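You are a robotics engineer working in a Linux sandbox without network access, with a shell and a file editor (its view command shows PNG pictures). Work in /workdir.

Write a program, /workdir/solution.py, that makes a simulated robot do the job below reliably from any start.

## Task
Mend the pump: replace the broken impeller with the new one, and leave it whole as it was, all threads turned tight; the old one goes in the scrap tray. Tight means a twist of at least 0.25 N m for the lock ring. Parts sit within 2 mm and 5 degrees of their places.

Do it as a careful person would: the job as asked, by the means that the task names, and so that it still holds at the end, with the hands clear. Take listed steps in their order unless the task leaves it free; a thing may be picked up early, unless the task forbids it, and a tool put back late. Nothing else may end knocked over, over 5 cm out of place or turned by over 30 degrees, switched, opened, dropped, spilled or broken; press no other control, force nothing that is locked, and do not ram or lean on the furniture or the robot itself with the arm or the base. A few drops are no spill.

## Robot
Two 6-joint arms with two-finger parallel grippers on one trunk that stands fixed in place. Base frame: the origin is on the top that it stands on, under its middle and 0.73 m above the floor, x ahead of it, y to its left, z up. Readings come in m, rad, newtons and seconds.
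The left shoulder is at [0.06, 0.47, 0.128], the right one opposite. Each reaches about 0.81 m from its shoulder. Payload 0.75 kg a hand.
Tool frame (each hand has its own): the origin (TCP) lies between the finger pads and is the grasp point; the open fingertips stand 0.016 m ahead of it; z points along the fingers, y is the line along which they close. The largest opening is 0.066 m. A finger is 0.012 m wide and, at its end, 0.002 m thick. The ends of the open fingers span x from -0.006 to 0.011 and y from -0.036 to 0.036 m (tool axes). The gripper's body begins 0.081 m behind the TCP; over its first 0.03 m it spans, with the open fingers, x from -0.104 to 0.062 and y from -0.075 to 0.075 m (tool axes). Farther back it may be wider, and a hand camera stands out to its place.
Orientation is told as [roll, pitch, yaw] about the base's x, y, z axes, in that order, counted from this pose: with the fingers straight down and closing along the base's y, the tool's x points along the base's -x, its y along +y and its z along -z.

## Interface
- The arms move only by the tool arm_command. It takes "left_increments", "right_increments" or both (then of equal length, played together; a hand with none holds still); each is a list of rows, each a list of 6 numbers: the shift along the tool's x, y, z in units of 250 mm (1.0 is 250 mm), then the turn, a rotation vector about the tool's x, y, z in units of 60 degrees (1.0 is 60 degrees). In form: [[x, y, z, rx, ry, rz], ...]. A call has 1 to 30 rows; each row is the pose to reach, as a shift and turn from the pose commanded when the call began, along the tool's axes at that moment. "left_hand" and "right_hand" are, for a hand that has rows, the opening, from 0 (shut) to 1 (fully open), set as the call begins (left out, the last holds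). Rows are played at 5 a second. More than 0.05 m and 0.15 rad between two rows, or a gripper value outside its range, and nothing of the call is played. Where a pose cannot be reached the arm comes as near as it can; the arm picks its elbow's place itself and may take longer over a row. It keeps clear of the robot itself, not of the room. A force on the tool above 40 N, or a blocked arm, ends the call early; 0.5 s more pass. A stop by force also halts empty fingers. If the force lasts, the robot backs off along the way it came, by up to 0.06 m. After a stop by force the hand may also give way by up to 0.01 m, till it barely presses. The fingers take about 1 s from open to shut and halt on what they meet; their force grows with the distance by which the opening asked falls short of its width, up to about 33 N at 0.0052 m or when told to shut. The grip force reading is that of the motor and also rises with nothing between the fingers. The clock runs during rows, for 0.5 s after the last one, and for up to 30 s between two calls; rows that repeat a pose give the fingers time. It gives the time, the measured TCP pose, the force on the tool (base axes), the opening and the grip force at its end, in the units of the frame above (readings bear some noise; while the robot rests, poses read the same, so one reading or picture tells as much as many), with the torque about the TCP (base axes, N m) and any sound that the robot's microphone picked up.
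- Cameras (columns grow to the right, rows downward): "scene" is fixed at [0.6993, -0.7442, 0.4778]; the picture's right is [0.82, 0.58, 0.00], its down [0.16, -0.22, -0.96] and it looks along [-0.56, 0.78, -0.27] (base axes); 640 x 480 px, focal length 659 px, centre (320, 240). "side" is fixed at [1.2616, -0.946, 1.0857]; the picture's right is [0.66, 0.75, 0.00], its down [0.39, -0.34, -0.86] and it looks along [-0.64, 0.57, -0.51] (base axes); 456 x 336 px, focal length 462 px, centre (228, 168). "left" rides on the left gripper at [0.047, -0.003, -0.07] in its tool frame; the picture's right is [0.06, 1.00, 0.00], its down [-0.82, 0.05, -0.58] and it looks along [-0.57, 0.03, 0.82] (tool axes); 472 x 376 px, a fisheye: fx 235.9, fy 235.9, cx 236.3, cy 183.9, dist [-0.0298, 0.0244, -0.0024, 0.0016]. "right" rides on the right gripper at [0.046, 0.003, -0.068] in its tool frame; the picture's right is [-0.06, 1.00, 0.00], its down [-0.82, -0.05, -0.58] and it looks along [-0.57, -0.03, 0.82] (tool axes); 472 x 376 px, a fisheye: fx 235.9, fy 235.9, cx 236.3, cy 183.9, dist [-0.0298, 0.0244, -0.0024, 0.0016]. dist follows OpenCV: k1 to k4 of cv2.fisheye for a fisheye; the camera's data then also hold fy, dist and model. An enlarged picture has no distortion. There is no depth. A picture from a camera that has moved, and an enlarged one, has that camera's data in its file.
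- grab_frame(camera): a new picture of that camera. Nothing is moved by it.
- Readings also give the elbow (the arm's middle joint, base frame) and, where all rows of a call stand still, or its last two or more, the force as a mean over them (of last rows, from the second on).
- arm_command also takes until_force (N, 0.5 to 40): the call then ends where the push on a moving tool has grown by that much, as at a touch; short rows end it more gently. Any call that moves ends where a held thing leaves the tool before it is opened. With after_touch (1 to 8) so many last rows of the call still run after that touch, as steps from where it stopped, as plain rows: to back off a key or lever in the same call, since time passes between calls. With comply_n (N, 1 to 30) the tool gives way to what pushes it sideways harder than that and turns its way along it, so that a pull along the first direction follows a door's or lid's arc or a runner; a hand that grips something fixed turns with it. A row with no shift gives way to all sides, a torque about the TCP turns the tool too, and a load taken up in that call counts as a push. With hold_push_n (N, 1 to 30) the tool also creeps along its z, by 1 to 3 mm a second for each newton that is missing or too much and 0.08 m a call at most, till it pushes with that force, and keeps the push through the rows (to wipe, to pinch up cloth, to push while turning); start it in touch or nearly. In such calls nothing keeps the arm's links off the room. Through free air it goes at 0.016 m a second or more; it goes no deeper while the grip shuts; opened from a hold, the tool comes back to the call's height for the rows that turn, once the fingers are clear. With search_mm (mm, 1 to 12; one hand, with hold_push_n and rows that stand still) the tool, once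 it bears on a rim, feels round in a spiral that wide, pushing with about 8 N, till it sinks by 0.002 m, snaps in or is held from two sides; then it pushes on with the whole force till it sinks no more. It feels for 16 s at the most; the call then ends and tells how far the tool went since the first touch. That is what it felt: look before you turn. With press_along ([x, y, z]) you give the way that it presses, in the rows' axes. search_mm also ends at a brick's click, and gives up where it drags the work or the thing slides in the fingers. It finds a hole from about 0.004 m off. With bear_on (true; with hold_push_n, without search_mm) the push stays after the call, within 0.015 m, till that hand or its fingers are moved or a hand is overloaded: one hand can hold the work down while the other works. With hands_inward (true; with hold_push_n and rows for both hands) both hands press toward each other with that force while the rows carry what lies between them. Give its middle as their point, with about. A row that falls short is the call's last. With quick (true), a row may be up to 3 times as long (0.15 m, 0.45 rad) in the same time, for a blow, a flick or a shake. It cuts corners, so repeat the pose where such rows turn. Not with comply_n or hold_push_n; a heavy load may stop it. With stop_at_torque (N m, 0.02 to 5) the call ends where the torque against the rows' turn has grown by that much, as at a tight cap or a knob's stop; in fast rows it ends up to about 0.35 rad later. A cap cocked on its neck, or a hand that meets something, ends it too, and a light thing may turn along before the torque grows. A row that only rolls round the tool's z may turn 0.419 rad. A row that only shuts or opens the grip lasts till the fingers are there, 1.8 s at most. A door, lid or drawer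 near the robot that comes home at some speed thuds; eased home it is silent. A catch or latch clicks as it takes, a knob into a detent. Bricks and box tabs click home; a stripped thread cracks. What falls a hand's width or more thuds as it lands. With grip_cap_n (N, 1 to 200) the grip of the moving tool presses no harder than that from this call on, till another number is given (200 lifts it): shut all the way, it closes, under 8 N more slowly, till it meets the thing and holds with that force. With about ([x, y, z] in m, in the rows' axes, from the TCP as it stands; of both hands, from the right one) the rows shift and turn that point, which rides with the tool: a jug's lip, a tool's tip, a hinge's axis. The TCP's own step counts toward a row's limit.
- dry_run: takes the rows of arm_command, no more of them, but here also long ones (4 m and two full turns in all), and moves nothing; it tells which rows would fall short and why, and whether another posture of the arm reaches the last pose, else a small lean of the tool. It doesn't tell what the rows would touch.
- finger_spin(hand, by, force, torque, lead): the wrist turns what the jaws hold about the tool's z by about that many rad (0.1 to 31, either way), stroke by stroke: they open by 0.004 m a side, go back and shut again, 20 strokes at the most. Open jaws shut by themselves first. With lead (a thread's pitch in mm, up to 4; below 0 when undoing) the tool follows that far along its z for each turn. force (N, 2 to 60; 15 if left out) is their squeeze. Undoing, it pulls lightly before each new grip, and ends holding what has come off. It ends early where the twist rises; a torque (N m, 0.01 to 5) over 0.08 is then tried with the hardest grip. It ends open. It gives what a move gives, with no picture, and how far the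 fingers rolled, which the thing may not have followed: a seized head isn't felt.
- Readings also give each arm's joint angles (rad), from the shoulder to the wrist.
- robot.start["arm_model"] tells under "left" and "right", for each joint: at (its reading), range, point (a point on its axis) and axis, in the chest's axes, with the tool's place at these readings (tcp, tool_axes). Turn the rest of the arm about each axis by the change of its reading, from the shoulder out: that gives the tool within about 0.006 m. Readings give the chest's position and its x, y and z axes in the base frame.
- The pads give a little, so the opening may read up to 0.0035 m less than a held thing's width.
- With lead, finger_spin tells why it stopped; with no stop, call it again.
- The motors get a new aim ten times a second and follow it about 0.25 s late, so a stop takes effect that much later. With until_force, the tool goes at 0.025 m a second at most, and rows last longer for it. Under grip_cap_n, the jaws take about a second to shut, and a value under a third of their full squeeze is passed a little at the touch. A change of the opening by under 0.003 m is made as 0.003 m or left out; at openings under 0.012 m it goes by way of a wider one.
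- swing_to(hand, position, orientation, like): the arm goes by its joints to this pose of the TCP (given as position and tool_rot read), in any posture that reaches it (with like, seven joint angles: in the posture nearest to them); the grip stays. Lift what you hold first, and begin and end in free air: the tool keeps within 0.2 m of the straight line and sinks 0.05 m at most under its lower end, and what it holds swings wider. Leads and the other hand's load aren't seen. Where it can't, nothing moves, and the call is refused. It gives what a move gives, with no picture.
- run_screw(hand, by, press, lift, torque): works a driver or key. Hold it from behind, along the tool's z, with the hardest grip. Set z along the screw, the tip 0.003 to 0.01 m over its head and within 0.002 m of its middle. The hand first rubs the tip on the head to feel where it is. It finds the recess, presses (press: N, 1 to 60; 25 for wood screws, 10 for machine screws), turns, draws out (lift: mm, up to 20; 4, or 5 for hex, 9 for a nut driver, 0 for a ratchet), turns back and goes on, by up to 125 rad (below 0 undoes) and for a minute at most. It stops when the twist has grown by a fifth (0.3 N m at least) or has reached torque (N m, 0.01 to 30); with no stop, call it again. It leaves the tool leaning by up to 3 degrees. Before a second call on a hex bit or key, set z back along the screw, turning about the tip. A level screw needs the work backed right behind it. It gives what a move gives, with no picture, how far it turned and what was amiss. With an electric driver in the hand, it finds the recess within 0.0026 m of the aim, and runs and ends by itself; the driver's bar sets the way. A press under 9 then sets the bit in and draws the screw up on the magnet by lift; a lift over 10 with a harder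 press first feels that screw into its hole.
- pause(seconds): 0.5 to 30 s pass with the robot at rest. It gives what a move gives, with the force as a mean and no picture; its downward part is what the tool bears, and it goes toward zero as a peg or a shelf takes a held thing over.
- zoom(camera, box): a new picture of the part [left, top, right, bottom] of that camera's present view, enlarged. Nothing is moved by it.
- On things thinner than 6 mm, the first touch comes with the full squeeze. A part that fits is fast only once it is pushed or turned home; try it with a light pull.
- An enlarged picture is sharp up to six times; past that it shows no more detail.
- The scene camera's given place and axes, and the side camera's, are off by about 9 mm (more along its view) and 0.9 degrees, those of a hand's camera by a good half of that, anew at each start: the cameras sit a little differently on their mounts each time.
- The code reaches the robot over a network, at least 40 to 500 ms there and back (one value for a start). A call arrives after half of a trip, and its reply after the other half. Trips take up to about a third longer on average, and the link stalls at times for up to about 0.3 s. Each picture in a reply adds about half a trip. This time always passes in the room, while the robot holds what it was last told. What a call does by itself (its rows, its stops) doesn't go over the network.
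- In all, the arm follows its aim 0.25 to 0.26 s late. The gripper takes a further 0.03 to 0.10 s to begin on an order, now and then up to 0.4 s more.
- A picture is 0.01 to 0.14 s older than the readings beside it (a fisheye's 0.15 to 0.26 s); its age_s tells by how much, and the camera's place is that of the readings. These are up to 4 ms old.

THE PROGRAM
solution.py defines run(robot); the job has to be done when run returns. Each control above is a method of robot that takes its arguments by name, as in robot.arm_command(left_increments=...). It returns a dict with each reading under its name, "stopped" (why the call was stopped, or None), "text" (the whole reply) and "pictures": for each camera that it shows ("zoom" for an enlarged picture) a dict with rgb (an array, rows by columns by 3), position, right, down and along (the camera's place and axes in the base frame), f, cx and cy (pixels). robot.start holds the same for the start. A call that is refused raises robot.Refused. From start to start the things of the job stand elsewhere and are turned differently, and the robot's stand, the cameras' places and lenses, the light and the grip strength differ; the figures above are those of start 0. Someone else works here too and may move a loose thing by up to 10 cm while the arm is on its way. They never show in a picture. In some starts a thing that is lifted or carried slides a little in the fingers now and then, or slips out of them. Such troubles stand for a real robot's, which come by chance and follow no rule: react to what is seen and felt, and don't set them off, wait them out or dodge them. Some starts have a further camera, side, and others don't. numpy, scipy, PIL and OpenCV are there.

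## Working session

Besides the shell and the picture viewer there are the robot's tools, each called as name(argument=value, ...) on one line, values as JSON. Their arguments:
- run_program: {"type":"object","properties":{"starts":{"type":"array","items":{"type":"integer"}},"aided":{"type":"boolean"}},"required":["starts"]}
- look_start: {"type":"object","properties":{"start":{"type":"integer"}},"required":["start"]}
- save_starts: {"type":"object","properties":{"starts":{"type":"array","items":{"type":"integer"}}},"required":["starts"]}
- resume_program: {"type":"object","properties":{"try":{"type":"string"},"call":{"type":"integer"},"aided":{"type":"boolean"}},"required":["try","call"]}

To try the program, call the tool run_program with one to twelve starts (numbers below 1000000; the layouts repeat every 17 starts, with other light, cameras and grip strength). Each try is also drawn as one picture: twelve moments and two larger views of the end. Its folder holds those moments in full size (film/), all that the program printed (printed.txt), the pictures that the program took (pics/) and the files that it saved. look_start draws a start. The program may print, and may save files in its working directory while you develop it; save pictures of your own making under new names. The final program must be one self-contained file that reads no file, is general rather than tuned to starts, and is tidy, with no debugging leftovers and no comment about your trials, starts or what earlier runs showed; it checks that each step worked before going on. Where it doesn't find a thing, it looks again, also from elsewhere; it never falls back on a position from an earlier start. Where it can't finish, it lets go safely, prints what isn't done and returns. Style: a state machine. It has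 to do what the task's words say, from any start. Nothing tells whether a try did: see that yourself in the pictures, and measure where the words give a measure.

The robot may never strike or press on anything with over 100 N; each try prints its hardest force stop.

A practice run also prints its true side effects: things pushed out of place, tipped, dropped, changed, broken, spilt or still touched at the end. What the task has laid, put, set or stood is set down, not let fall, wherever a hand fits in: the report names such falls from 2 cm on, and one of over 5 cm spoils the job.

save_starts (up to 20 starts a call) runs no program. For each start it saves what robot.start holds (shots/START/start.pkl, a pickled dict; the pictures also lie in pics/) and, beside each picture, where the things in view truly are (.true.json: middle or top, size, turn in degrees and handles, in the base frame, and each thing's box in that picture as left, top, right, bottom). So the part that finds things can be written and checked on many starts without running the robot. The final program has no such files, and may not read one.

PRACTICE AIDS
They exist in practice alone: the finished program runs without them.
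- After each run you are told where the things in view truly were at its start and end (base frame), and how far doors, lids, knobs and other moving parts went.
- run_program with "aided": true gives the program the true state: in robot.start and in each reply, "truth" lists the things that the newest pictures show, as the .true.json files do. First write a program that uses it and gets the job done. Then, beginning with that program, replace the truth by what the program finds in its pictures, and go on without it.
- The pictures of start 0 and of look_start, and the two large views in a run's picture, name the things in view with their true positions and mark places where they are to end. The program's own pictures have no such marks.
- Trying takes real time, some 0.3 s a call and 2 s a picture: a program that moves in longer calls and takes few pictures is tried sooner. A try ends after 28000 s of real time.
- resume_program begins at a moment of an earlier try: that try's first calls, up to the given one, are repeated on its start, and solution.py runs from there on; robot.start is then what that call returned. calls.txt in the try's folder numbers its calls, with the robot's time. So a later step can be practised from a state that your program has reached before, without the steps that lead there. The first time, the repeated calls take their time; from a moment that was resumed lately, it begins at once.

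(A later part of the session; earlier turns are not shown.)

```bash
cd /workdir && cat src/5_job.py && cat src/harness.py
```

```text
# ---------------------------------------------------------------- the state machine

STROKE = 3.6            # how far the wrist rolls with one grip on the ring
TIGHT = 0.5             # N m on the ring at the end
ATTEMPTS = 4            # for each state
UNDONE = {
    'prepare': 'the pump is untouched', 'survey': 'the pump is untouched',
    'open_top': 'the pump is not open and still has the old impeller',
    'remove_plate': 'the pump is partly open and still has the old impeller',
    'scrap_old': 'the pump is open and the old impeller is not in the scrap tray',
    'fit_new': 'the pump is open and has no impeller', 'fit_plate': 'the wear plate, cover and lock ring are not back',
    'fit_top': 'the cover and lock ring are not back', 'tighten': 'the lock ring is not tight',
    'check': 'the finished pump is not checked'}


class Job(Bench):
    """Each state is a method that does one step, checks it and names the next state."""

    def __init__(self, robot):
        super().__init__(robot)
        self.errors = (Trouble, robot.Refused)
        self.worker = None      # the arm that opens and closes the pump
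        self.new_seen = False

    def run(self):
        state, failures = 'prepare', dict.fromkeys(UNDONE, 0)
        while state != 'done':
            try:
                if self.worker and self.pump.T is None:
                    self.find_pump()
                state = getattr(self, state)()
            except self.errors as trouble:
                print(f'{state}: {trouble}')
                failures[state] += 1
                self.let_go()
                if failures[state] == ATTEMPTS:
                    print(f'Not done: {UNDONE[state]}.')
                    return
        print('The pump is mended.')

    def let_go(self):
        """Sets down what is held and brings the hands up into free air."""
        for arm in self.arms:
            for step in (self.unload, self.touch_down, self.withdraw):
                try:
                    step(arm)
                except self.errors as trouble:
                    print(f'letting go: {trouble}')

    def unload(self, arm):
        if arm.load and arm.load not in self.inside:
            self.set_aside(arm)

    def touch_down(self, arm):
        if arm.load and arm.load not in self.inside:
            foot = arm.T @ arm.hold
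            self.lower(arm, shift(z=-foot[2, 3]) @ foot, foot[2, 3])
            arm.load.T = None

    def withdraw(self, arm):
        if arm.T[2, 3] < 185 or arm.load:
            arm.set_fingers(min(FULL, max(arm.width + 14, 30)))
            arm.go(shift(z=max(0.0, min(90.0, 190 - arm.T[2, 3]))) @ arm.T, 8, touching=True)

    # -- the pump

    def find_pump(self):
        self.pump.patch = (GREEN, (22,), 145) if self.cover in self.inside else (STEEL, (55, 75), 6)
        self.pump.stances = [spin(a) for a in np.arange(24) * np.pi / 12]
        return self.find(self.pump, (170, 40))

    def inspect(self, arm, part):
        """Looks into the pump. Gives a part's offset from its seat (mm) and its tilt, or None if it is not there."""
        top = max(z for _, _, z, _ in self.pump.hull)
        facing = arm.azimuth(self.pump.T[:2, 3])
        back = 65 if part in (self.cover, self.ring) else 0
        self.use(arm)
        self.travel(arm, shift(*self.pump.T[:2, 3], top + 35) @ spin(facing) @ shift(-back) @ DOWN)
        view = arm.look(apply(self.pump.T, (0, 0, 65)))
        if not self.see_pump(arm, view, 5):
            return None
        seat = self.pose_of(part)
        rest = BODY + [solid for other in self.without(part) for solid in raised(other.seated, other.seat)]
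        T, share = measure(view, part.seated, seat, moved(rest, self.pump.T) + self.scenery(arm, self.pump),
                           (1.5, 1.5, 2.5, 0.04, 0.04, 0.01), seat @ shift(z=part.tips))
        offset = inv(seat) @ T
        return (apply(offset, (0, 0, part.tips)) - [0, 0, part.tips], tilt(offset)) if share > PROVEN - 0.1 else None

    def is_in_pump(self, part):
        """Looks whether a part is in the pump, and notes it."""
        arm = self.nearest_arm(self.pump.T[:3, 3]) if not self.worker.calibrated else self.worker
        before = self.without(part)
        self.assemble(before + [part])
        if self.inspect(arm, part) is None:
            self.assemble(before)
            part.T = None
        return part in self.inside

    def locate(self, part, near):
        """Makes sure that it is known where a part is: it may have fallen into the pump."""
        if part not in self.inside and part.T is None and not self.is_in_pump(part):
            self.find(part, near)

    def fit_in(self, part, near):
        """Brings a part into the pump and sees that it sits there."""
        self.locate(part, near)
        arm = self.worker if part in self.inside else self.carry(part, self.pump, part.seat)
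        self.assemble(self.without(part) + [part] + [self.ring] * (part is self.cover))
        seen = self.inspect(arm, part)
        if seen is None or np.linalg.norm(seen[0][:2]) > 3 or seen[0][2] > 3.5 or seen[1] > 0.08:
            self.assemble([other for other in self.without(part) if other is not self.ring])
            if seen is None:
                part.T = None
            raise Trouble(f'the {part.name} does not sit in its place')

    # -- the lock ring

    def over_ring(self, yaw, height):
        return self.pose_of(self.ring) @ shift(z=height) @ self.ring.grip(yaw - heading(self.pump.T))

    def stroke_ends(self, arm):
        """The yaws between which the hand turns the ring, with its nose away from the trunk."""
        middle = arm.azimuth(self.pump.T[:2, 3]) + 0.95 * np.sign(arm.shoulder[1])
        return middle - STROKE / 2, middle + STROKE / 2

    def reach_ring(self, arm, yaw):
        self.use(arm).set_fingers(FULL)
        self.travel(arm, self.over_ring(yaw, 105))
        self.watch(arm, self.pump, 5)

    def take_ring(self, arm, yaw):
        arm.go(self.over_ring(yaw, 30), 12)
        self.watch(arm, self.pump, 4)
        arm.settle(self.over_ring(yaw, 24), (0, 0, 12), within=1.0)
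        arm.go(self.over_ring(yaw, 0), 7)
        if np.linalg.norm(arm.miss(self.over_ring(yaw, 0))[:2]) > 1.3:
            arm.settle(self.over_ring(yaw, 0), (0, 0, 12), step=3)
        self.close_on(arm, self.ring)

    def bear_down(self, arm, depth):
        """Presses the pump on the bench, so that it does not turn with the ring."""
        arm.go(shift(z=-depth) @ arm.T, 3, touching=True)

    def leave_ring(self, arm, height):
        arm.go(arm.T, touching=True)
        self.pump.T = shift(*(arm.T[:2, 3] - apply(self.pump.T, (0, 0, 85))[:2])) @ self.pump.T
        arm.set_fingers(FULL)
        arm.go(shift(z=height) @ arm.T, 12)

    def break_loose(self, arm):
        """Begins to undo the ring, pressing harder if the pump turns along. Gives the angle turned."""
        for depth in (6, 10, 14):
            yaw = heading(self.pump.T)
            self.bear_down(arm, depth)
            arm.roll(-0.4, 0.05)
            self.watch(arm, self.pump, 10)
            if wrap(heading(self.pump.T) - yaw) < 0.2:
                return 0.4
            arm.go(arm.T, touching=True)
            arm.roll(0.4, 0.05)
            self.watch(arm, self.pump, 10)
        raise Trouble('the lock ring does not come loose')

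    def ring_comes_off(self, arm):
        """Lifts the ring a little and looks whether the pump has stayed behind; lowers it again if not."""
        start, whole = arm.T, self.inside
        arm.go(shift(z=13) @ start, 3, touching=True)
        rise = arm.T[2, 3] - start[2, 3]
        self.assemble([self.old, self.plate])
        view, below = arm.look(apply(self.pump.T, (0, 0, 30))), shift(*arm.T[:2, 3]) @ spin(heading(self.pump.T))
        T, share = max((measure(view, self.pump.solids, shift(z=z) @ below, self.scenery(arm, self.pump),
                                (2, 2, 2, 0.015, 0.015, 0.06), below @ shift(z=75)) for z in (0, rise)), key=lambda f: f[1])
        if rise > 7 and share > PROVEN - 0.08 and T[2, 3] < 0.4 * rise:
            self.pump.T = T
            return True
        self.assemble(whole)
        arm.go(start, 3, touching=True)
        return False

    def run_down(self, arm, idle):
        """Turns the ring on by a stroke, or till it resists. `idle` gathers the torques of its easy run."""
        for angle in (0.12, (STROKE - 0.12) / 2, (STROKE - 0.12) / 2):
            stopped = arm.roll(angle, 0.085 if self.ring.seat > RING_TIGHT + 3 else 0.06, stop_at_torque=0.15)
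            if stopped or idle and arm.torque > np.median(idle) + 0.15:
                return True
            idle.append(arm.torque)
        return False

    def pull_tight(self, arm, idle):
        """Turns on in small steps, pressing the pump down, till the torque is there. Gives the torque."""
        self.bear_down(arm, 7)
        best = 0.0
        for _ in range(12):
            arm.roll(np.clip((TIGHT - arm.torque + idle) / 4, 0.02, 0.05), 0.025)
            best = max(best, arm.torque - idle)
            if best > TIGHT:
                break
        return best

    # -- the states

    def prepare(self):
        for arm in self.arms:
            self.park(arm)
        for arm in self.arms:
            arm.set_fingers(FULL)
            for turn in (0.5, -1.0, 0.5, None):
                if arm.align_camera():
                    break
                if turn is None:
                    raise Trouble(f'the {arm.side} camera does not show the fingertips')
                arm.roll(turn, 0.2)
                arm.go(arm.T)
        return 'survey'

    def survey(self):
        self.find_pump()
        self.worker = self.nearest_arm(self.pump.T[:3, 3] + [0, 35, 0])
        self.calibrate(self.worker)
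        self.find(self.tray, (150, 250))
        self.map_bench(self.use(self.worker))
        return 'open_top'

    def open_top(self):
        """Undoes the lock ring and lifts it off, with the cover and strainer hanging in it."""
        arm = self.worker
        if self.ring not in self.inside:
            if not self.is_in_pump(self.cover):
                return 'remove_plate'
            self.assemble(self.inside + [self.ring])
        first = self.stroke_ends(arm)[0]
        self.reach_ring(arm, first)
        for stroke in range(10):
            self.take_ring(arm, first)
            arm.roll(-STROKE + (self.break_loose(arm) if stroke == 0 else 0), 0.25)
            self.ring.seat += THREAD_PITCH * STROKE / (2 * np.pi)
            free, self.ring.seat = self.ring.seat > RING_LOOSE + 0.7, min(self.ring.seat, RING_LOOSE)
            self.assemble(self.inside)
            if free and self.ring_comes_off(arm):
                self.cover.T = None
                arm.roll(STROKE * 0.65, 0.25)
                arm.go(shift(z=42) @ arm.T, 5, touching=True)
                self.see_load(arm, arm.look(apply(arm.T, PINCH)))
                self.set_aside(arm)
                return 'remove_plate'
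            self.leave_ring(arm, 30)
            arm.roll(STROKE, 0.4)
        raise Trouble('the lock ring does not come off')

    def remove_plate(self):
        if self.plate in self.inside or self.plate.T is None and self.is_in_pump(self.plate):
            arm = self.use(self.worker)
            self.pick(arm, self.plate, self.plan(self.plate, self.pose_of(self.plate), self.pump, [arm])[2])
            self.set_aside(arm)
        return 'scrap_old'

    def scrap_old(self):
        if self.tray.T is None:
            self.find(self.tray, (150, 250))
        self.locate(self.old, self.pump.T[:2, 3])
        if self.old in self.inside or not self.in_tray(self.old):
            self.watch(self.carry(self.old, self.tray, 4), self.old, 3)
        if not self.in_tray(self.old):
            raise Trouble('the old impeller is not in the tray')
        return 'fit_new'

    def in_tray(self, part):
        return (np.abs(apply(inv(self.tray.T) @ part.T, (0, 0, 30))) < (70, 55, 45)).all()

    def fit_new(self):
        if not self.new_seen:
            self.find(self.new, (150, -180))
            self.new_seen = True
        self.fit_in(self.new, (150, -180))
        return 'fit_plate'

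    def fit_plate(self):
        self.fit_in(self.plate, self.pump.T[:2, 3])
        return 'fit_top'

    def fit_top(self):
        self.ring.seat = RING_LOOSE
        self.fit_in(self.cover, self.pump.T[:2, 3])
        return 'tighten'

    def tighten(self):
        arm, idle = self.worker, []
        first = self.stroke_ends(arm)[1]
        self.inspect(arm, self.ring)
        self.reach_ring(arm, first)
        for _ in range(8):
            self.take_ring(arm, first)
            self.bear_down(arm, 3)
            if self.run_down(arm, idle):
                torque = self.pull_tight(arm, np.median(idle or [0.0]))
                self.ring.seat = RING_TIGHT
                self.assemble(self.inside)
                self.leave_ring(arm, 95)
                if torque < 0.7 * TIGHT:
                    raise Trouble(f'the lock ring took only {torque:.2f} N m')
                return 'check'
            self.ring.seat = max(RING_TIGHT, self.ring.seat - THREAD_PITCH * STROKE / (2 * np.pi))
            self.assemble(self.inside)
            self.leave_ring(arm, 30)
            arm.roll(-STROKE, 0.4)
        raise Trouble('the lock ring does not grow tight')

    def check(self):
        for part in (self.ring, self.cover):
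            seen = self.inspect(self.worker, part)
            if seen is None or np.abs(seen[0]).max() > 3 or seen[1] > 0.08:
                raise Trouble(f'the {part.name} does not sit in its place')
        self.park(self.worker)
        return 'done'


def run(robot):
    Job(robot).run()


# ================= dev harness
import pickle, time, traceback, sys
from PIL import Image
np.set_printoptions(suppress=True, precision=1, linewidth=220)
class H:
    t = 0.0; n = 0; truth = {}; job = None; pics = 0; last = None; cpu = 0; stop = None; scene = None; robot = None; saved=0
def P(*a): print(f'[{H.n} {H.t:.0f}s]', *a)
def fmt(T): return f'{T[:3,3].round(1)} t{np.degrees(tilt(T)):.1f} y{np.degrees(heading(T)):.0f}'
def note(r):
    H.n += 1; H.t = r.get('t', H.t); H.last = r
    for t in r.get('truth') or []:
        if 'centre' in t: H.truth[t['name']] = t
    if r.get('stopped'): P('STOP', r['stopped'][:160])
    for l in r.get('text', '').split('\n'):
        if 'short by' in l or 'sound' in l.lower() or 'heard' in l.lower() or 'microphone' in l.lower(): P('TEXT', l[:200])
    return r
class Wrap:
    def __init__(s, r): s.r = r; s.start = r.start; s.Refused = r.Refused
    def __getattr__(s, k):
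        f = getattr(s.r, k); return lambda **kw: note(f(**kw))
def drawn(view, solids, T, others, label):
    im = np.clip(view.rgb, 0, 255).astype(np.uint8).copy()
    p, n, c = outline(view, solids, T, others)
    if len(p) >= 10:
        uv = view.project(p); off, q = find_edges(view, uv, n, c, 2)
        for u, o, qq in zip(uv, off, q): cv2.circle(im, tuple((u * 16).round().astype(int).tolist()), 14, (0, 255, 255) if qq > .5 and abs(o) < 1.3 else (255, 0, 255), -1, cv2.LINE_AA, 4)
    cv2.putText(im, label, (4, 16), 0, 0.5, (255, 255, 0), 1, cv2.LINE_AA); return im
_measure = measure
def measure(view, solids, prior, others, spread, frame, *a):
    T, share = _measure(view, solids, prior, others, spread, frame, *a)
    f = sys._getframe(1); who = f.f_code.co_name
    if who == '<genexpr>': who = f.f_back.f_code.co_name
    name = next((t.name for t in H.job.things if any(solids is getattr(t, k, None) for k in ('solids', 'carried', 'seated'))), 'fingers')
    d = twist(inv(frame) @ T @ inv(prior) @ frame); d[3:] = np.degrees(d[3:])
    P(' ', who, name, f'{share:.2f}', 'd', d, fmt(T) if name != 'fingers' else '')
    H.saved += 1
    if share > 0.55 and name != 'fingers':
        uv = np.stack(np.meshgrid(*[np.arange(4, 468, 4.0)] * 2), -1).reshape(-1, 2); t = cast(moved(solids, T) + others, view.T[:3, 3], view.rays(uv))[1]
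        own = cast(moved(solids, T), view.T[:3, 3], view.rays(uv)); px = view.rgb[uv[:, 1].astype(int), uv[:, 0].astype(int)]
        for c in {tuple(np.round(x.colour).astype(int).tolist()) for x in solids}:
            m = (np.abs(t - tone(c)).sum(1) < 0.02) & (np.abs(own[1] - t).sum(1) < 0.01)
            if m.sum() > 5: open('colours.txt', 'a').write(f'{name}|{c}|{np.median(px[m], 0).round().tolist()}\n')
    Image.fromarray(drawn(view, solids, T, others, f'{H.n} {who} {name} {share:.2f}')).save(f'm{H.n:04d}_{H.saved}_{who}.jpg', quality=85)
    return T, share
def spy(tag, point=None, half=75):
    """Scene zoom with truth."""
    if not H.aided or H.job.pump.T is None: return
    c = H.scene; d = (apply(H.job.pump.T, (0, 0, 90)) if point is None else point) / 1000 - c['position']; z = d @ c['along']
    u = c['cx'] + c['f'] * (d @ c['right']) / z; v = c['cy'] + c['f'] * (d @ c['down']) / z; h = c['f'] * half / 1000 / z
    if not (10 < u < 630 and 10 < v < 470): return
    r = H.robot.zoom(camera='scene', box=[int(max(0, u - h * 4 / 3)), int(max(0, v - h)), int(min(640, u + h * 4 / 3)), int(min(480, v + h))])
    Image.fromarray(r['pictures']['zoom']['rgb']).save(f's{H.n:04d}_{tag}.jpg', quality=85)
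    b = H.truth.get('pump body'); o = np.array(b['centre']) * [1000, 1000, 0] if b else np.zeros(3)
    P('   TRUTH', tag, 'body', o[:2], b and b['yaw'], *[f"| {t['name'][:9]} {(np.array(t['centre']) * 1000 - o).round().astype(int)} t{t.get('tilt')}" for t in r['truth'] if 'centre' in t and t['name'] not in ('pump body', 'pump parts board', 'scrap tray')])
def wrap_method(cls, name, before=None, after=None):
    f = getattr(cls, name)
    def g(self, *a, **k):
        if before: before(self, *a, **k)
        out = f(self, *a, **k)
        if after: after(out, self, *a, **k)
        return out
    setattr(cls, name, g)
def dump(self, tag):
    robots = [a.robot for a in self.arms]; e = self.errors
    for a in self.arms: a.robot = None
    self.errors = None
    pickle.dump(dict(n=H.n, things={t.name: dict(T=t.T, seat=getattr(t, 'seat', None)) for t in self.things}, inside=[p.name for p in self.inside], bare=self.bare,
        arms=[{k: v for k, v in a.__dict__.items() if k not in ('chain', 'robot', 'load')} for a in self.arms], worker=self.worker and self.worker.side, scene={k: v for k, v in H.scene.items() if k != 'rgb'},
        extra={k: v for k, v in self.__dict__.items() if isinstance(v, (bool, int, float))}, start={k: v for k, v in H.start.items() if k != 'pictures'}), open(f'state_{tag}_{H.n}.pkl', 'wb'))
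    for a, r in zip(self.arms, robots): a.robot = r
    self.errors = e
class Enough(Exception): pass
def enter(name):
    def f(self):
        P('=====', name, f'cpu {time.process_time():.0f}'); dump(self, name)
        if name == H.stop: raise Enough
    return f
for _s in UNDONE: wrap_method(Job, _s, enter(_s))
wrap_method(Arm, 'settle', after=lambda o, s, goal, point=PINCH, **k: P('  settled', s.miss(goal, point)))
wrap_method(Arm, 'calibrate', after=lambda o, s, *a: P('  calibrated', s.side, np.degrees(s.bias), f'err {o[1]:.2f}', fmt(o[0]), 'mount', twist(s.mount @ inv(s.told_mount))[:3]))
wrap_method(Job, 'close_on', after=lambda o, s, arm, part: P('  closed', part.name, f'w {arm.width:.1f}', 'hold', twist(inv(shift(*PINCH)) @ arm.hold @ shift(z=part.tips + 4))[:3]))
wrap_method(Job, 'lower', after=lambda o, s, arm, goal, h: P('  lowered', arm.load.name, f'rest {o:.1f}', 'xy', (inv(goal) @ arm.T @ arm.hold)[:2, 3], 'f', H.last.get(arm.side + '_force')))
def gone(o, s, goal, step=25, touching=False):
    if touching and sys._getframe(2).f_code.co_name == 'lower': P('    step miss', s.miss(goal), 'lead', (s.aim - s.q) * 1000, 'f', H.last.get(s.side + '_force'))
wrap_method(Job, 'stir', after=lambda o, s, arm, goal, h, r: P('  stirred', r, f'{h:.1f} -> {o:.1f}', 'xy', (inv(goal) @ arm.T @ arm.hold)[:2, 3], 'f', H.last.get(arm.side + '_force')))
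wrap_method(Job, 'release', before=lambda s, arm: setattr(H, 'at', apply(arm.T, PINCH)), after=lambda o, s, arm: spy('released', H.at))
wrap_method(Job, 'pick', after=lambda o, s, arm, part, grip: spy('picked', apply(arm.T, PINCH + [0, 0, 20])))
wrap_method(Job, 'let_go', before=lambda s: (traceback.print_exc(limit=-3, file=sys.stdout), spy('trouble', half=160)))
wrap_method(Job, 'inspect', after=lambda o, s, arm, part: P('  inspected', part.name, o and (o[0], round(np.degrees(o[1]), 1))))
wrap_method(Job, 'plan', after=lambda o, s, part, *a: P('  plan', part.name, o[1] and (o[1].side, round(o[0], 1), fmt(s.pose_of(part) @ o[2]), fmt(o[3] @ o[2]))))
wrap_method(Job, 'leave_ring', before=lambda s, arm, h: (P('  stroke end', f'tq {arm.torque:.2f}', fmt(arm.T)), spy('stroke')))
wrap_method(Job, 'ring_comes_off', after=lambda o, s, arm: (P('  comes off', o), spy('off')))
wrap_method(Job, 'pull_tight', before=lambda s, arm, idle: P('  snug', f'tq {arm.torque:.2f} idle {idle:.2f}', fmt(arm.T)), after=lambda o, s, arm, idle: P('  tight', f'{o:.2f}', fmt(arm.T)))
wrap_method(Wide, 'patches', after=lambda o, s, *a, **k: P('  patches', a[0], [(*T[:2, 3].astype(int).tolist(), round(np.degrees(heading(T)))) for T in o[:4]]))
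wrap_method(Job, 'map_bench', after=lambda o, s, arm: Image.fromarray((s.bare * 255).astype(np.uint8)).save(f'map{H.n}.png'))
def run(robot):
    H.aided = bool(robot.start.get('truth')) and SPY; H.robot = w = Wrap(robot); H.stop = STOP
    if RESUME:
        D = pickle.load(open(RESUME, 'rb')); H.n = D['n']; H.scene = D['scene']; H.aided = SPY; H.start = D['start']
        r = robot.pause(seconds=0.5); H.n += 1
        w.start = {**D['start'], 'pictures': {a['side']: a['lens'] for a in D['arms']}}
        H.job = job = Job(w)
        for a, d in zip(job.arms, D['arms']): a.__dict__.update(d); a.read(r)
        job.worker = next((a for a in job.arms if a.side == D['worker']), None); job.bare = D['bare']; job.__dict__.update(D['extra'])
        by = {t.name: t for t in job.things}
        for n, d in D['things'].items():
            if d['seat'] is not None and n == 'lock ring': by[n].seat = d['seat']
        job.assemble([by[n] for n in D['inside']])
        for n, d in D['things'].items(): by[n].T = d['T']
        first = RESUME.split('state_')[1].rsplit('_', 1)[0]; job.prepare = lambda: first
    else:
        H.scene = robot.start['pictures']['scene']; H.start = robot.start; H.job = job = Job(w)
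    try: job.run()
    except Enough: pass
    P('end', f'cpu {time.process_time():.0f}')
```

```bash
cd /workdir && cat src/3_arm.py
```

```text
# ---------------------------------------------------------------- arms

JOINTS = [0, 1, 3, 4, 5, 6]                                     # the readings that belong to moving joints
FRICTION = np.array([3.5, 11.0, 6.0, 3.0, 5.0, 4.0]) / 1000     # how far an aim must lead a joint to move it
STILL = np.array([0.8, 0.8, 1.2, 2.0, 2.0, 4.0]) / 1000         # joint errors that are not worth a move
FULL = 66.0                                                     # the largest opening


class Chain:
    """The kinematics of one arm."""

    def __init__(self, start, side):
        model, chest = start['arm_model'][side], np.array(start['chest position'])
        self.zero, self.limits = np.array(model['at'])[JOINTS], np.array(model['range'])[JOINTS]
        self.points, self.axes = (np.array(model['point'])[JOINTS] + chest) * 1000, unit(np.array(model['axis'])[JOINTS])
        self.tool = pose(Rotation.from_matrix(np.array(model['tool_axes']).T).as_rotvec(),
                         (np.array(model['tcp']) + chest) * 1000)
        self.swing_sign, self.roll_sign = np.sign(self.axes[0, 2]), np.sign(self.axes[5] @ self.tool[:3, 2])

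    def links(self, q):
        frames = [np.eye(4)]
        for point, axis, angle in zip(self.points, self.axes, q - self.zero):
            joint = pose(axis * angle)
            joint[:3, 3] = point - joint[:3, :3] @ point
            frames.append(frames[-1] @ joint)
        return np.array(frames)

    def forward(self, q):
        return self.links(q)[-1] @ self.tool

    def inverse(self, goal, q):
        """The joint angles near q that give this pose, or None."""
        q, weights = np.array(q, float), np.array([1e-3] * 3 + [1] * 3)
        for _ in range(40):
            links = self.links(q)
            T = links[-1] @ self.tool
            miss = np.r_[goal[:3, 3] - T[:3, 3], twist(goal @ inv(T))[3:]] * weights
            if np.abs(miss).max() < 1e-5:
                return q
            axes = np.einsum('nij,nj->ni', links[:6, :3, :3], self.axes)
            points = np.einsum('nij,nj->ni', links[:6, :3, :3], self.points) + links[:6, :3, 3]
            J = (np.c_[np.cross(axes, T[:3, 3] - points), axes] * weights).T
            step = np.linalg.solve(J.T @ J + 1e-6 * np.eye(6), J.T @ miss)
            q += step * min(1.0, 0.4 / np.abs(step).max())
        return None


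class Arm:
    """An arm with its gripper and camera. Poses are true ones, as far as its calibration goes."""

    def __init__(self, robot, side):
        self.robot, self.side, self.chain = robot, side, Chain(robot.start, side)
        self.shoulder = self.chain.points[0, :2]
        self.base, self.bias, self.calibrated = np.eye(4), np.zeros(6), False
        self.load, self.hold = None, None               # the part in the fingers and its pose in the tool frame
        self.read(robot.start)
        self.lens = robot.start['pictures'][side]
        self.told_mount = inv(self.chain.forward(self.q)) @ camera_pose(self.lens)
        self.mount = self.told_mount
        self.slack = np.c_[0 * FRICTION, FRICTION]      # aim minus angle of a moving joint: its middle and half width
        self.forget_aim()

    @property
    def T(self):
        return self.base @ self.chain.forward(self.q + self.bias)

    def read(self, reply):
        T = pose(Rotation.from_euler('xyz', reply[self.side + '_tool_rot']).as_rotvec(),
                 np.array(reply[self.side + '_position']) * 1000) @ DOWN
        self.q = np.array(reply[self.side + '_joint angles'])[JOINTS]
        self.refine(T)
        self.width = reply[self.side + '_width'] * 1000
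        self.torque = -np.array(reply[self.side + '_moment']) @ T[:3, 2]    # against a roll about the tool's z

    def refine(self, reading):
        """Takes the joint angles from a reading of the tool's pose, which is the finer one."""
        q = self.chain.inverse(reading, self.q)
        self.q = self.q if q is None else q

    def forget_aim(self):
        self.aim = self.q.copy()
        self.slack[:, 0] = 0
        self.doubt = np.array([np.diag([(1.5 * f) ** 2, (0.25 * f) ** 2]) for f in FRICTION])

    def azimuth(self, place):
        """The yaw that the hand has there with its wrist unturned."""
        return np.arctan2(place[1] - self.shoulder[1], place[0] - self.shoulder[0])

    def solve(self, goal, margin=0.12):
        """The joint readings that give this pose in the arm's usual posture, or None if it is out of reach."""
        goal = inv(self.base) @ goal
        facing = self.azimuth(apply(goal, (0, 0, -200)))
        roll = wrap(facing - heading(goal)) * self.chain.roll_sign
        q = self.chain.inverse(goal, [facing * self.chain.swing_sign, 0.2, 1.5, 0.0, 1.4, roll])
        if q is None:
            return None
        q -= self.bias
        q[5] = wrap(q[5])
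        inside = (q > self.chain.limits[:, 0] + margin) & (q < self.chain.limits[:, 1] - margin)
        return q if inside.all() and q[2] > 0.25 + margin and q[4] > 0.1 + margin else None

    def line(self, start, goal, fractions):
        """Poses along the straight way between two poses; the wrist rolls the way that its range allows."""
        ends = [self.solve(start, 0.0), self.solve(goal, 0.0)]
        if ends[1] is None:
            raise Trouble(f'a pose is out of reach of the {self.side} arm')
        rolls = [self.chain.roll_sign * (self.q if q is None else q)[5] for q in ends]
        first = start @ spin(-rolls[0])
        way = twist(inv(first) @ goal @ spin(-rolls[1]))
        return [first @ pose(way[3:] * s, way[:3] * s) @ spin(rolls[0] + (rolls[1] - rolls[0]) * s) for s in fractions]

    def play(self, aims, **options):
        """Plays joint aims as rows. Tells whether the call stopped for the torque."""
        while len(aims):
            count = max(1, min(30, int(np.cumprod(np.abs(np.array(aims) - self.aim).max(1) < 2.85).sum())))
            start = inv(self.chain.forward(self.aim))
            rows = [(twist(start @ self.chain.forward(q)) / np.repeat([250, np.pi / 3], 3)).tolist() for q in aims[:count]]
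            reply = self.robot.arm_command(**{self.side + '_increments': rows}, **options)
            self.read(reply)
            self.aim, aims = aims[count - 1], aims[count:]
            if reply['stopped'] and 'measured' in reply['stopped']:
                self.aim = self.q.copy()
            elif reply['stopped'] or 'short by' in reply['text']:
                self.forget_aim()
            if self.load and self.width < self.load.width - 5:
                lost, self.load = self.load, None
                lost.T = None
                raise Trouble(f'the {lost.name} slipped out of the fingers')
            if reply['stopped'] and 'stop_at_torque' in options and 'torque' in reply['stopped']:
                return True
            if reply['stopped'] or 'short by' in reply['text']:
                raise Trouble(f'the {self.side} arm was stopped: {reply["stopped"] or "it fell short"}')
        return False

    def go(self, goal, step=25.0, touching=False):
        """Moves straight to a pose, by so many mm a row at most."""
        a, b = self.line(self.T, goal, (0, 0.01))
        way = 100 * twist(inv(a) @ b)
        length = max(np.linalg.norm(way[:3]) / step, np.linalg.norm(way[3:]) / 0.1)
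        count = int(np.ceil(length)) + (3 if length > 1 else 1)
        pace = np.minimum(np.minimum(np.arange(1, count + 1) / 2, np.arange(count, 0, -1) ** 1.5 / 7), 1)
        self.trace(self.line(self.T, goal, np.cumsum(pace) / pace.sum()), touching)

    def trace(self, poses, touching):
        """Moves through poses, leading each joint by its slack. Moves in free air teach the slack."""
        before = self.q.copy()
        middle, half = self.slack.T
        angles, aim = before.copy(), np.clip(self.aim, before + middle - half, before + middle + half)
        q, sides, run, aims = before + self.bias, np.zeros(6), np.zeros(6), []
        for T in poses:
            q = self.chain.inverse(inv(self.base) @ T, q)
            if q is None:
                raise Trouble(f'a way is out of reach of the {self.side} arm')
            change = q - self.bias - angles
            moves = (np.abs(change) > STILL) | (change * sides > 0)
            run = np.where(moves, np.abs(change) + run * (np.sign(change) == sides), run)
            sides = np.where(moves, np.sign(change), sides)
            if not aims:
                aims.append(np.where(moves, angles + middle + sides * half, aim))
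            angles = np.where(moves, q - self.bias, angles)
            aim = np.where(moves, angles + middle + sides * half, aim)
            aims.append(aim)
        self.play(aims + [aim])
        if not touching:
            self.learn_slack(sides, run, self.q - before)

    def learn_slack(self, sides, run, travelled):
        """One step of a Kalman filter for each joint's slack, which drifts with the posture."""
        drift = 0.03 + np.abs(travelled[:5]).max()
        for j in range(6):
            self.doubt[j] += np.diag([0.008 ** 2, (0.4 * FRICTION[j]) ** 2]) * drift
            if run[j] > 2 * STILL[j]:
                h = np.array([1.0, sides[j]])
                gain = self.doubt[j] @ h / (h @ self.doubt[j] @ h + 0.0022 ** 2)
                self.slack[j] += gain * np.clip(self.aim[j] - self.q[j] - h @ self.slack[j], -0.03, 0.03)
                self.slack[j, 1] = np.clip(self.slack[j, 1], 0.3 * FRICTION[j], 2.2 * FRICTION[j])
                self.doubt[j] -= np.outer(gain, h @ self.doubt[j])

    def miss(self, goal, point=PINCH):
        """How far a point of the tool lies from where it would with the tool at the goal, in base axes."""
        return apply(self.T, point) - apply(goal, point)

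    def settle(self, goal, point=PINCH, within=0.8, step=6.0):
        """Moves to a pose and corrects till a point of the tool is that near its place, seen from above."""
        for k in range(6):
            self.go(goal, step)
            miss = self.miss(goal, point)
            if np.linalg.norm(miss * [1, 1, 0.4]) < within + 0.12 * k:
                return

    def roll(self, angle, step, **options):
        """Rolls the wrist alone, clockwise as seen from behind the hand."""
        count = int(np.ceil(abs(angle) / step))
        return self.play([self.aim + np.eye(6)[5] * self.chain.roll_sign * angle * k / count
                          for k in range(1, count + 1)], **options)

    def set_fingers(self, width):
        self.load = None
        for _ in range(3 if abs(self.width - width) > 1 else 0):
            before = self.width
            self.play([self.aim] * 2, **{self.side + '_hand': width / FULL})
            if abs(self.width - width) < 2.5 or abs(self.width - before) < 0.5:
                return

    def picture_pose(self, picture):
        self.refine(camera_pose(picture) @ inv(self.told_mount))
        return self.T @ self.mount

    def look(self, point, half=120):
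        """An enlarged picture of the surroundings of a point."""
        size = np.array(self.lens['rgb'].shape[1::-1])
        u, v = np.clip(fisheye(self.lens, apply(inv(self.T @ self.mount), point)), half, size - half).astype(int).tolist()
        picture = self.robot.zoom(camera=self.side, box=[u - half, v - half, u + half, v + half])['pictures']['zoom']
        return View(picture, self.picture_pose(picture))

    def look_wide(self):
        picture = self.robot.grab_frame(camera=self.side)['pictures'][self.side]
        return Wide(picture, self.picture_pose(picture), self.solids())

    def solids(self, loaded=True):
        """The fingers and what they hold."""
        load = moved(self.load.carried, self.hold) if loaded and self.load else []
        return moved(fingers_model(self.width) + load, self.T)

    def spheres(self, width, load=None):
        """Balls (x, y, z, radius) in the tool frame that enclose the hand and what it holds."""
        balls = [(0, y, -80, 25) for y in (-55, -28, 0, 28, 55)] + [(0, 0, z, 42) for z in (-120, -160, -200)]
        balls += [(-45, 0, -105, 35), (-80, 0, -105, 35), (45, 0, -85, 28)]
        balls += [(x, side * (width / 2 + y), z, r) for side in (1, -1)
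                  for x, y, z, r in ((3, 2, 9, 7), (1, 6, -6, 12), (0, 12, -28, 19), (0, 14, -52, 26))]
        if load:
            r = max(cylinder[3] for cylinder in load.hull)
            balls += [(*apply(self.hold, (0.6 * r * np.cos(a), 0.6 * r * np.sin(a), 0.3 * r - load.hang)), 0.45 * r)
                      for a in np.arange(6) * np.pi / 3]
        return np.array(balls)

    def align_camera(self):
        """Finds how the camera sits on the hand from where it shows the fingertips. Tells whether that worked."""
        view = self.look(apply(self.T, (3, 0, 12)), 110)
        seen, share = measure(view, fingers_model(self.width), self.T, [], (6, 6, 6, 0.01, 0.01, 0.01), self.T, 0.93, 40)
        if share > 0.88:
            self.mount = inv(seen) @ self.T @ self.mount
        return share > 0.88

    def calibrate(self, sightings):
        """Fits the joints' offsets and the camera's seat so that all sightings (joint readings, pump in the tool
        frame) show one pump standing upright on the bench. Gives its pose and the usual error in mm."""
        def unpack(x):
            return (x[:6], shift(z=16) @ pose(x[6:9], x[9:12]) @ shift(z=-16), shift(*x[12:14]) @ spin(x[14]))

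        def misses(x):
            bias, seat, pump = unpack(x)
            return np.array([twist(inv(pump @ shift(z=80)) @ self.chain.forward(q + bias) @ seat @ seen @ shift(z=80))
                             for q, seen in sightings]) * [1, 1, 1, 80, 80, 80]

        first = self.chain.forward(sightings[0][0]) @ sightings[0][1]
        spread = np.repeat([0.05, 0.05, 0.01, 0.7], 3)
        x = least_squares(lambda x: np.r_[misses(x).ravel() / 0.7, x[:12] / spread],
                          np.r_[np.zeros(12), first[:2, 3], heading(first)], loss='soft_l1', f_scale=2.0,
                          x_scale=np.r_[spread, 10, 10, 0.05]).x
        self.bias, seat, pump = unpack(x)
        self.mount = seat @ self.mount
        return pump, float(np.median(np.linalg.norm(misses(x), axis=1)))
```

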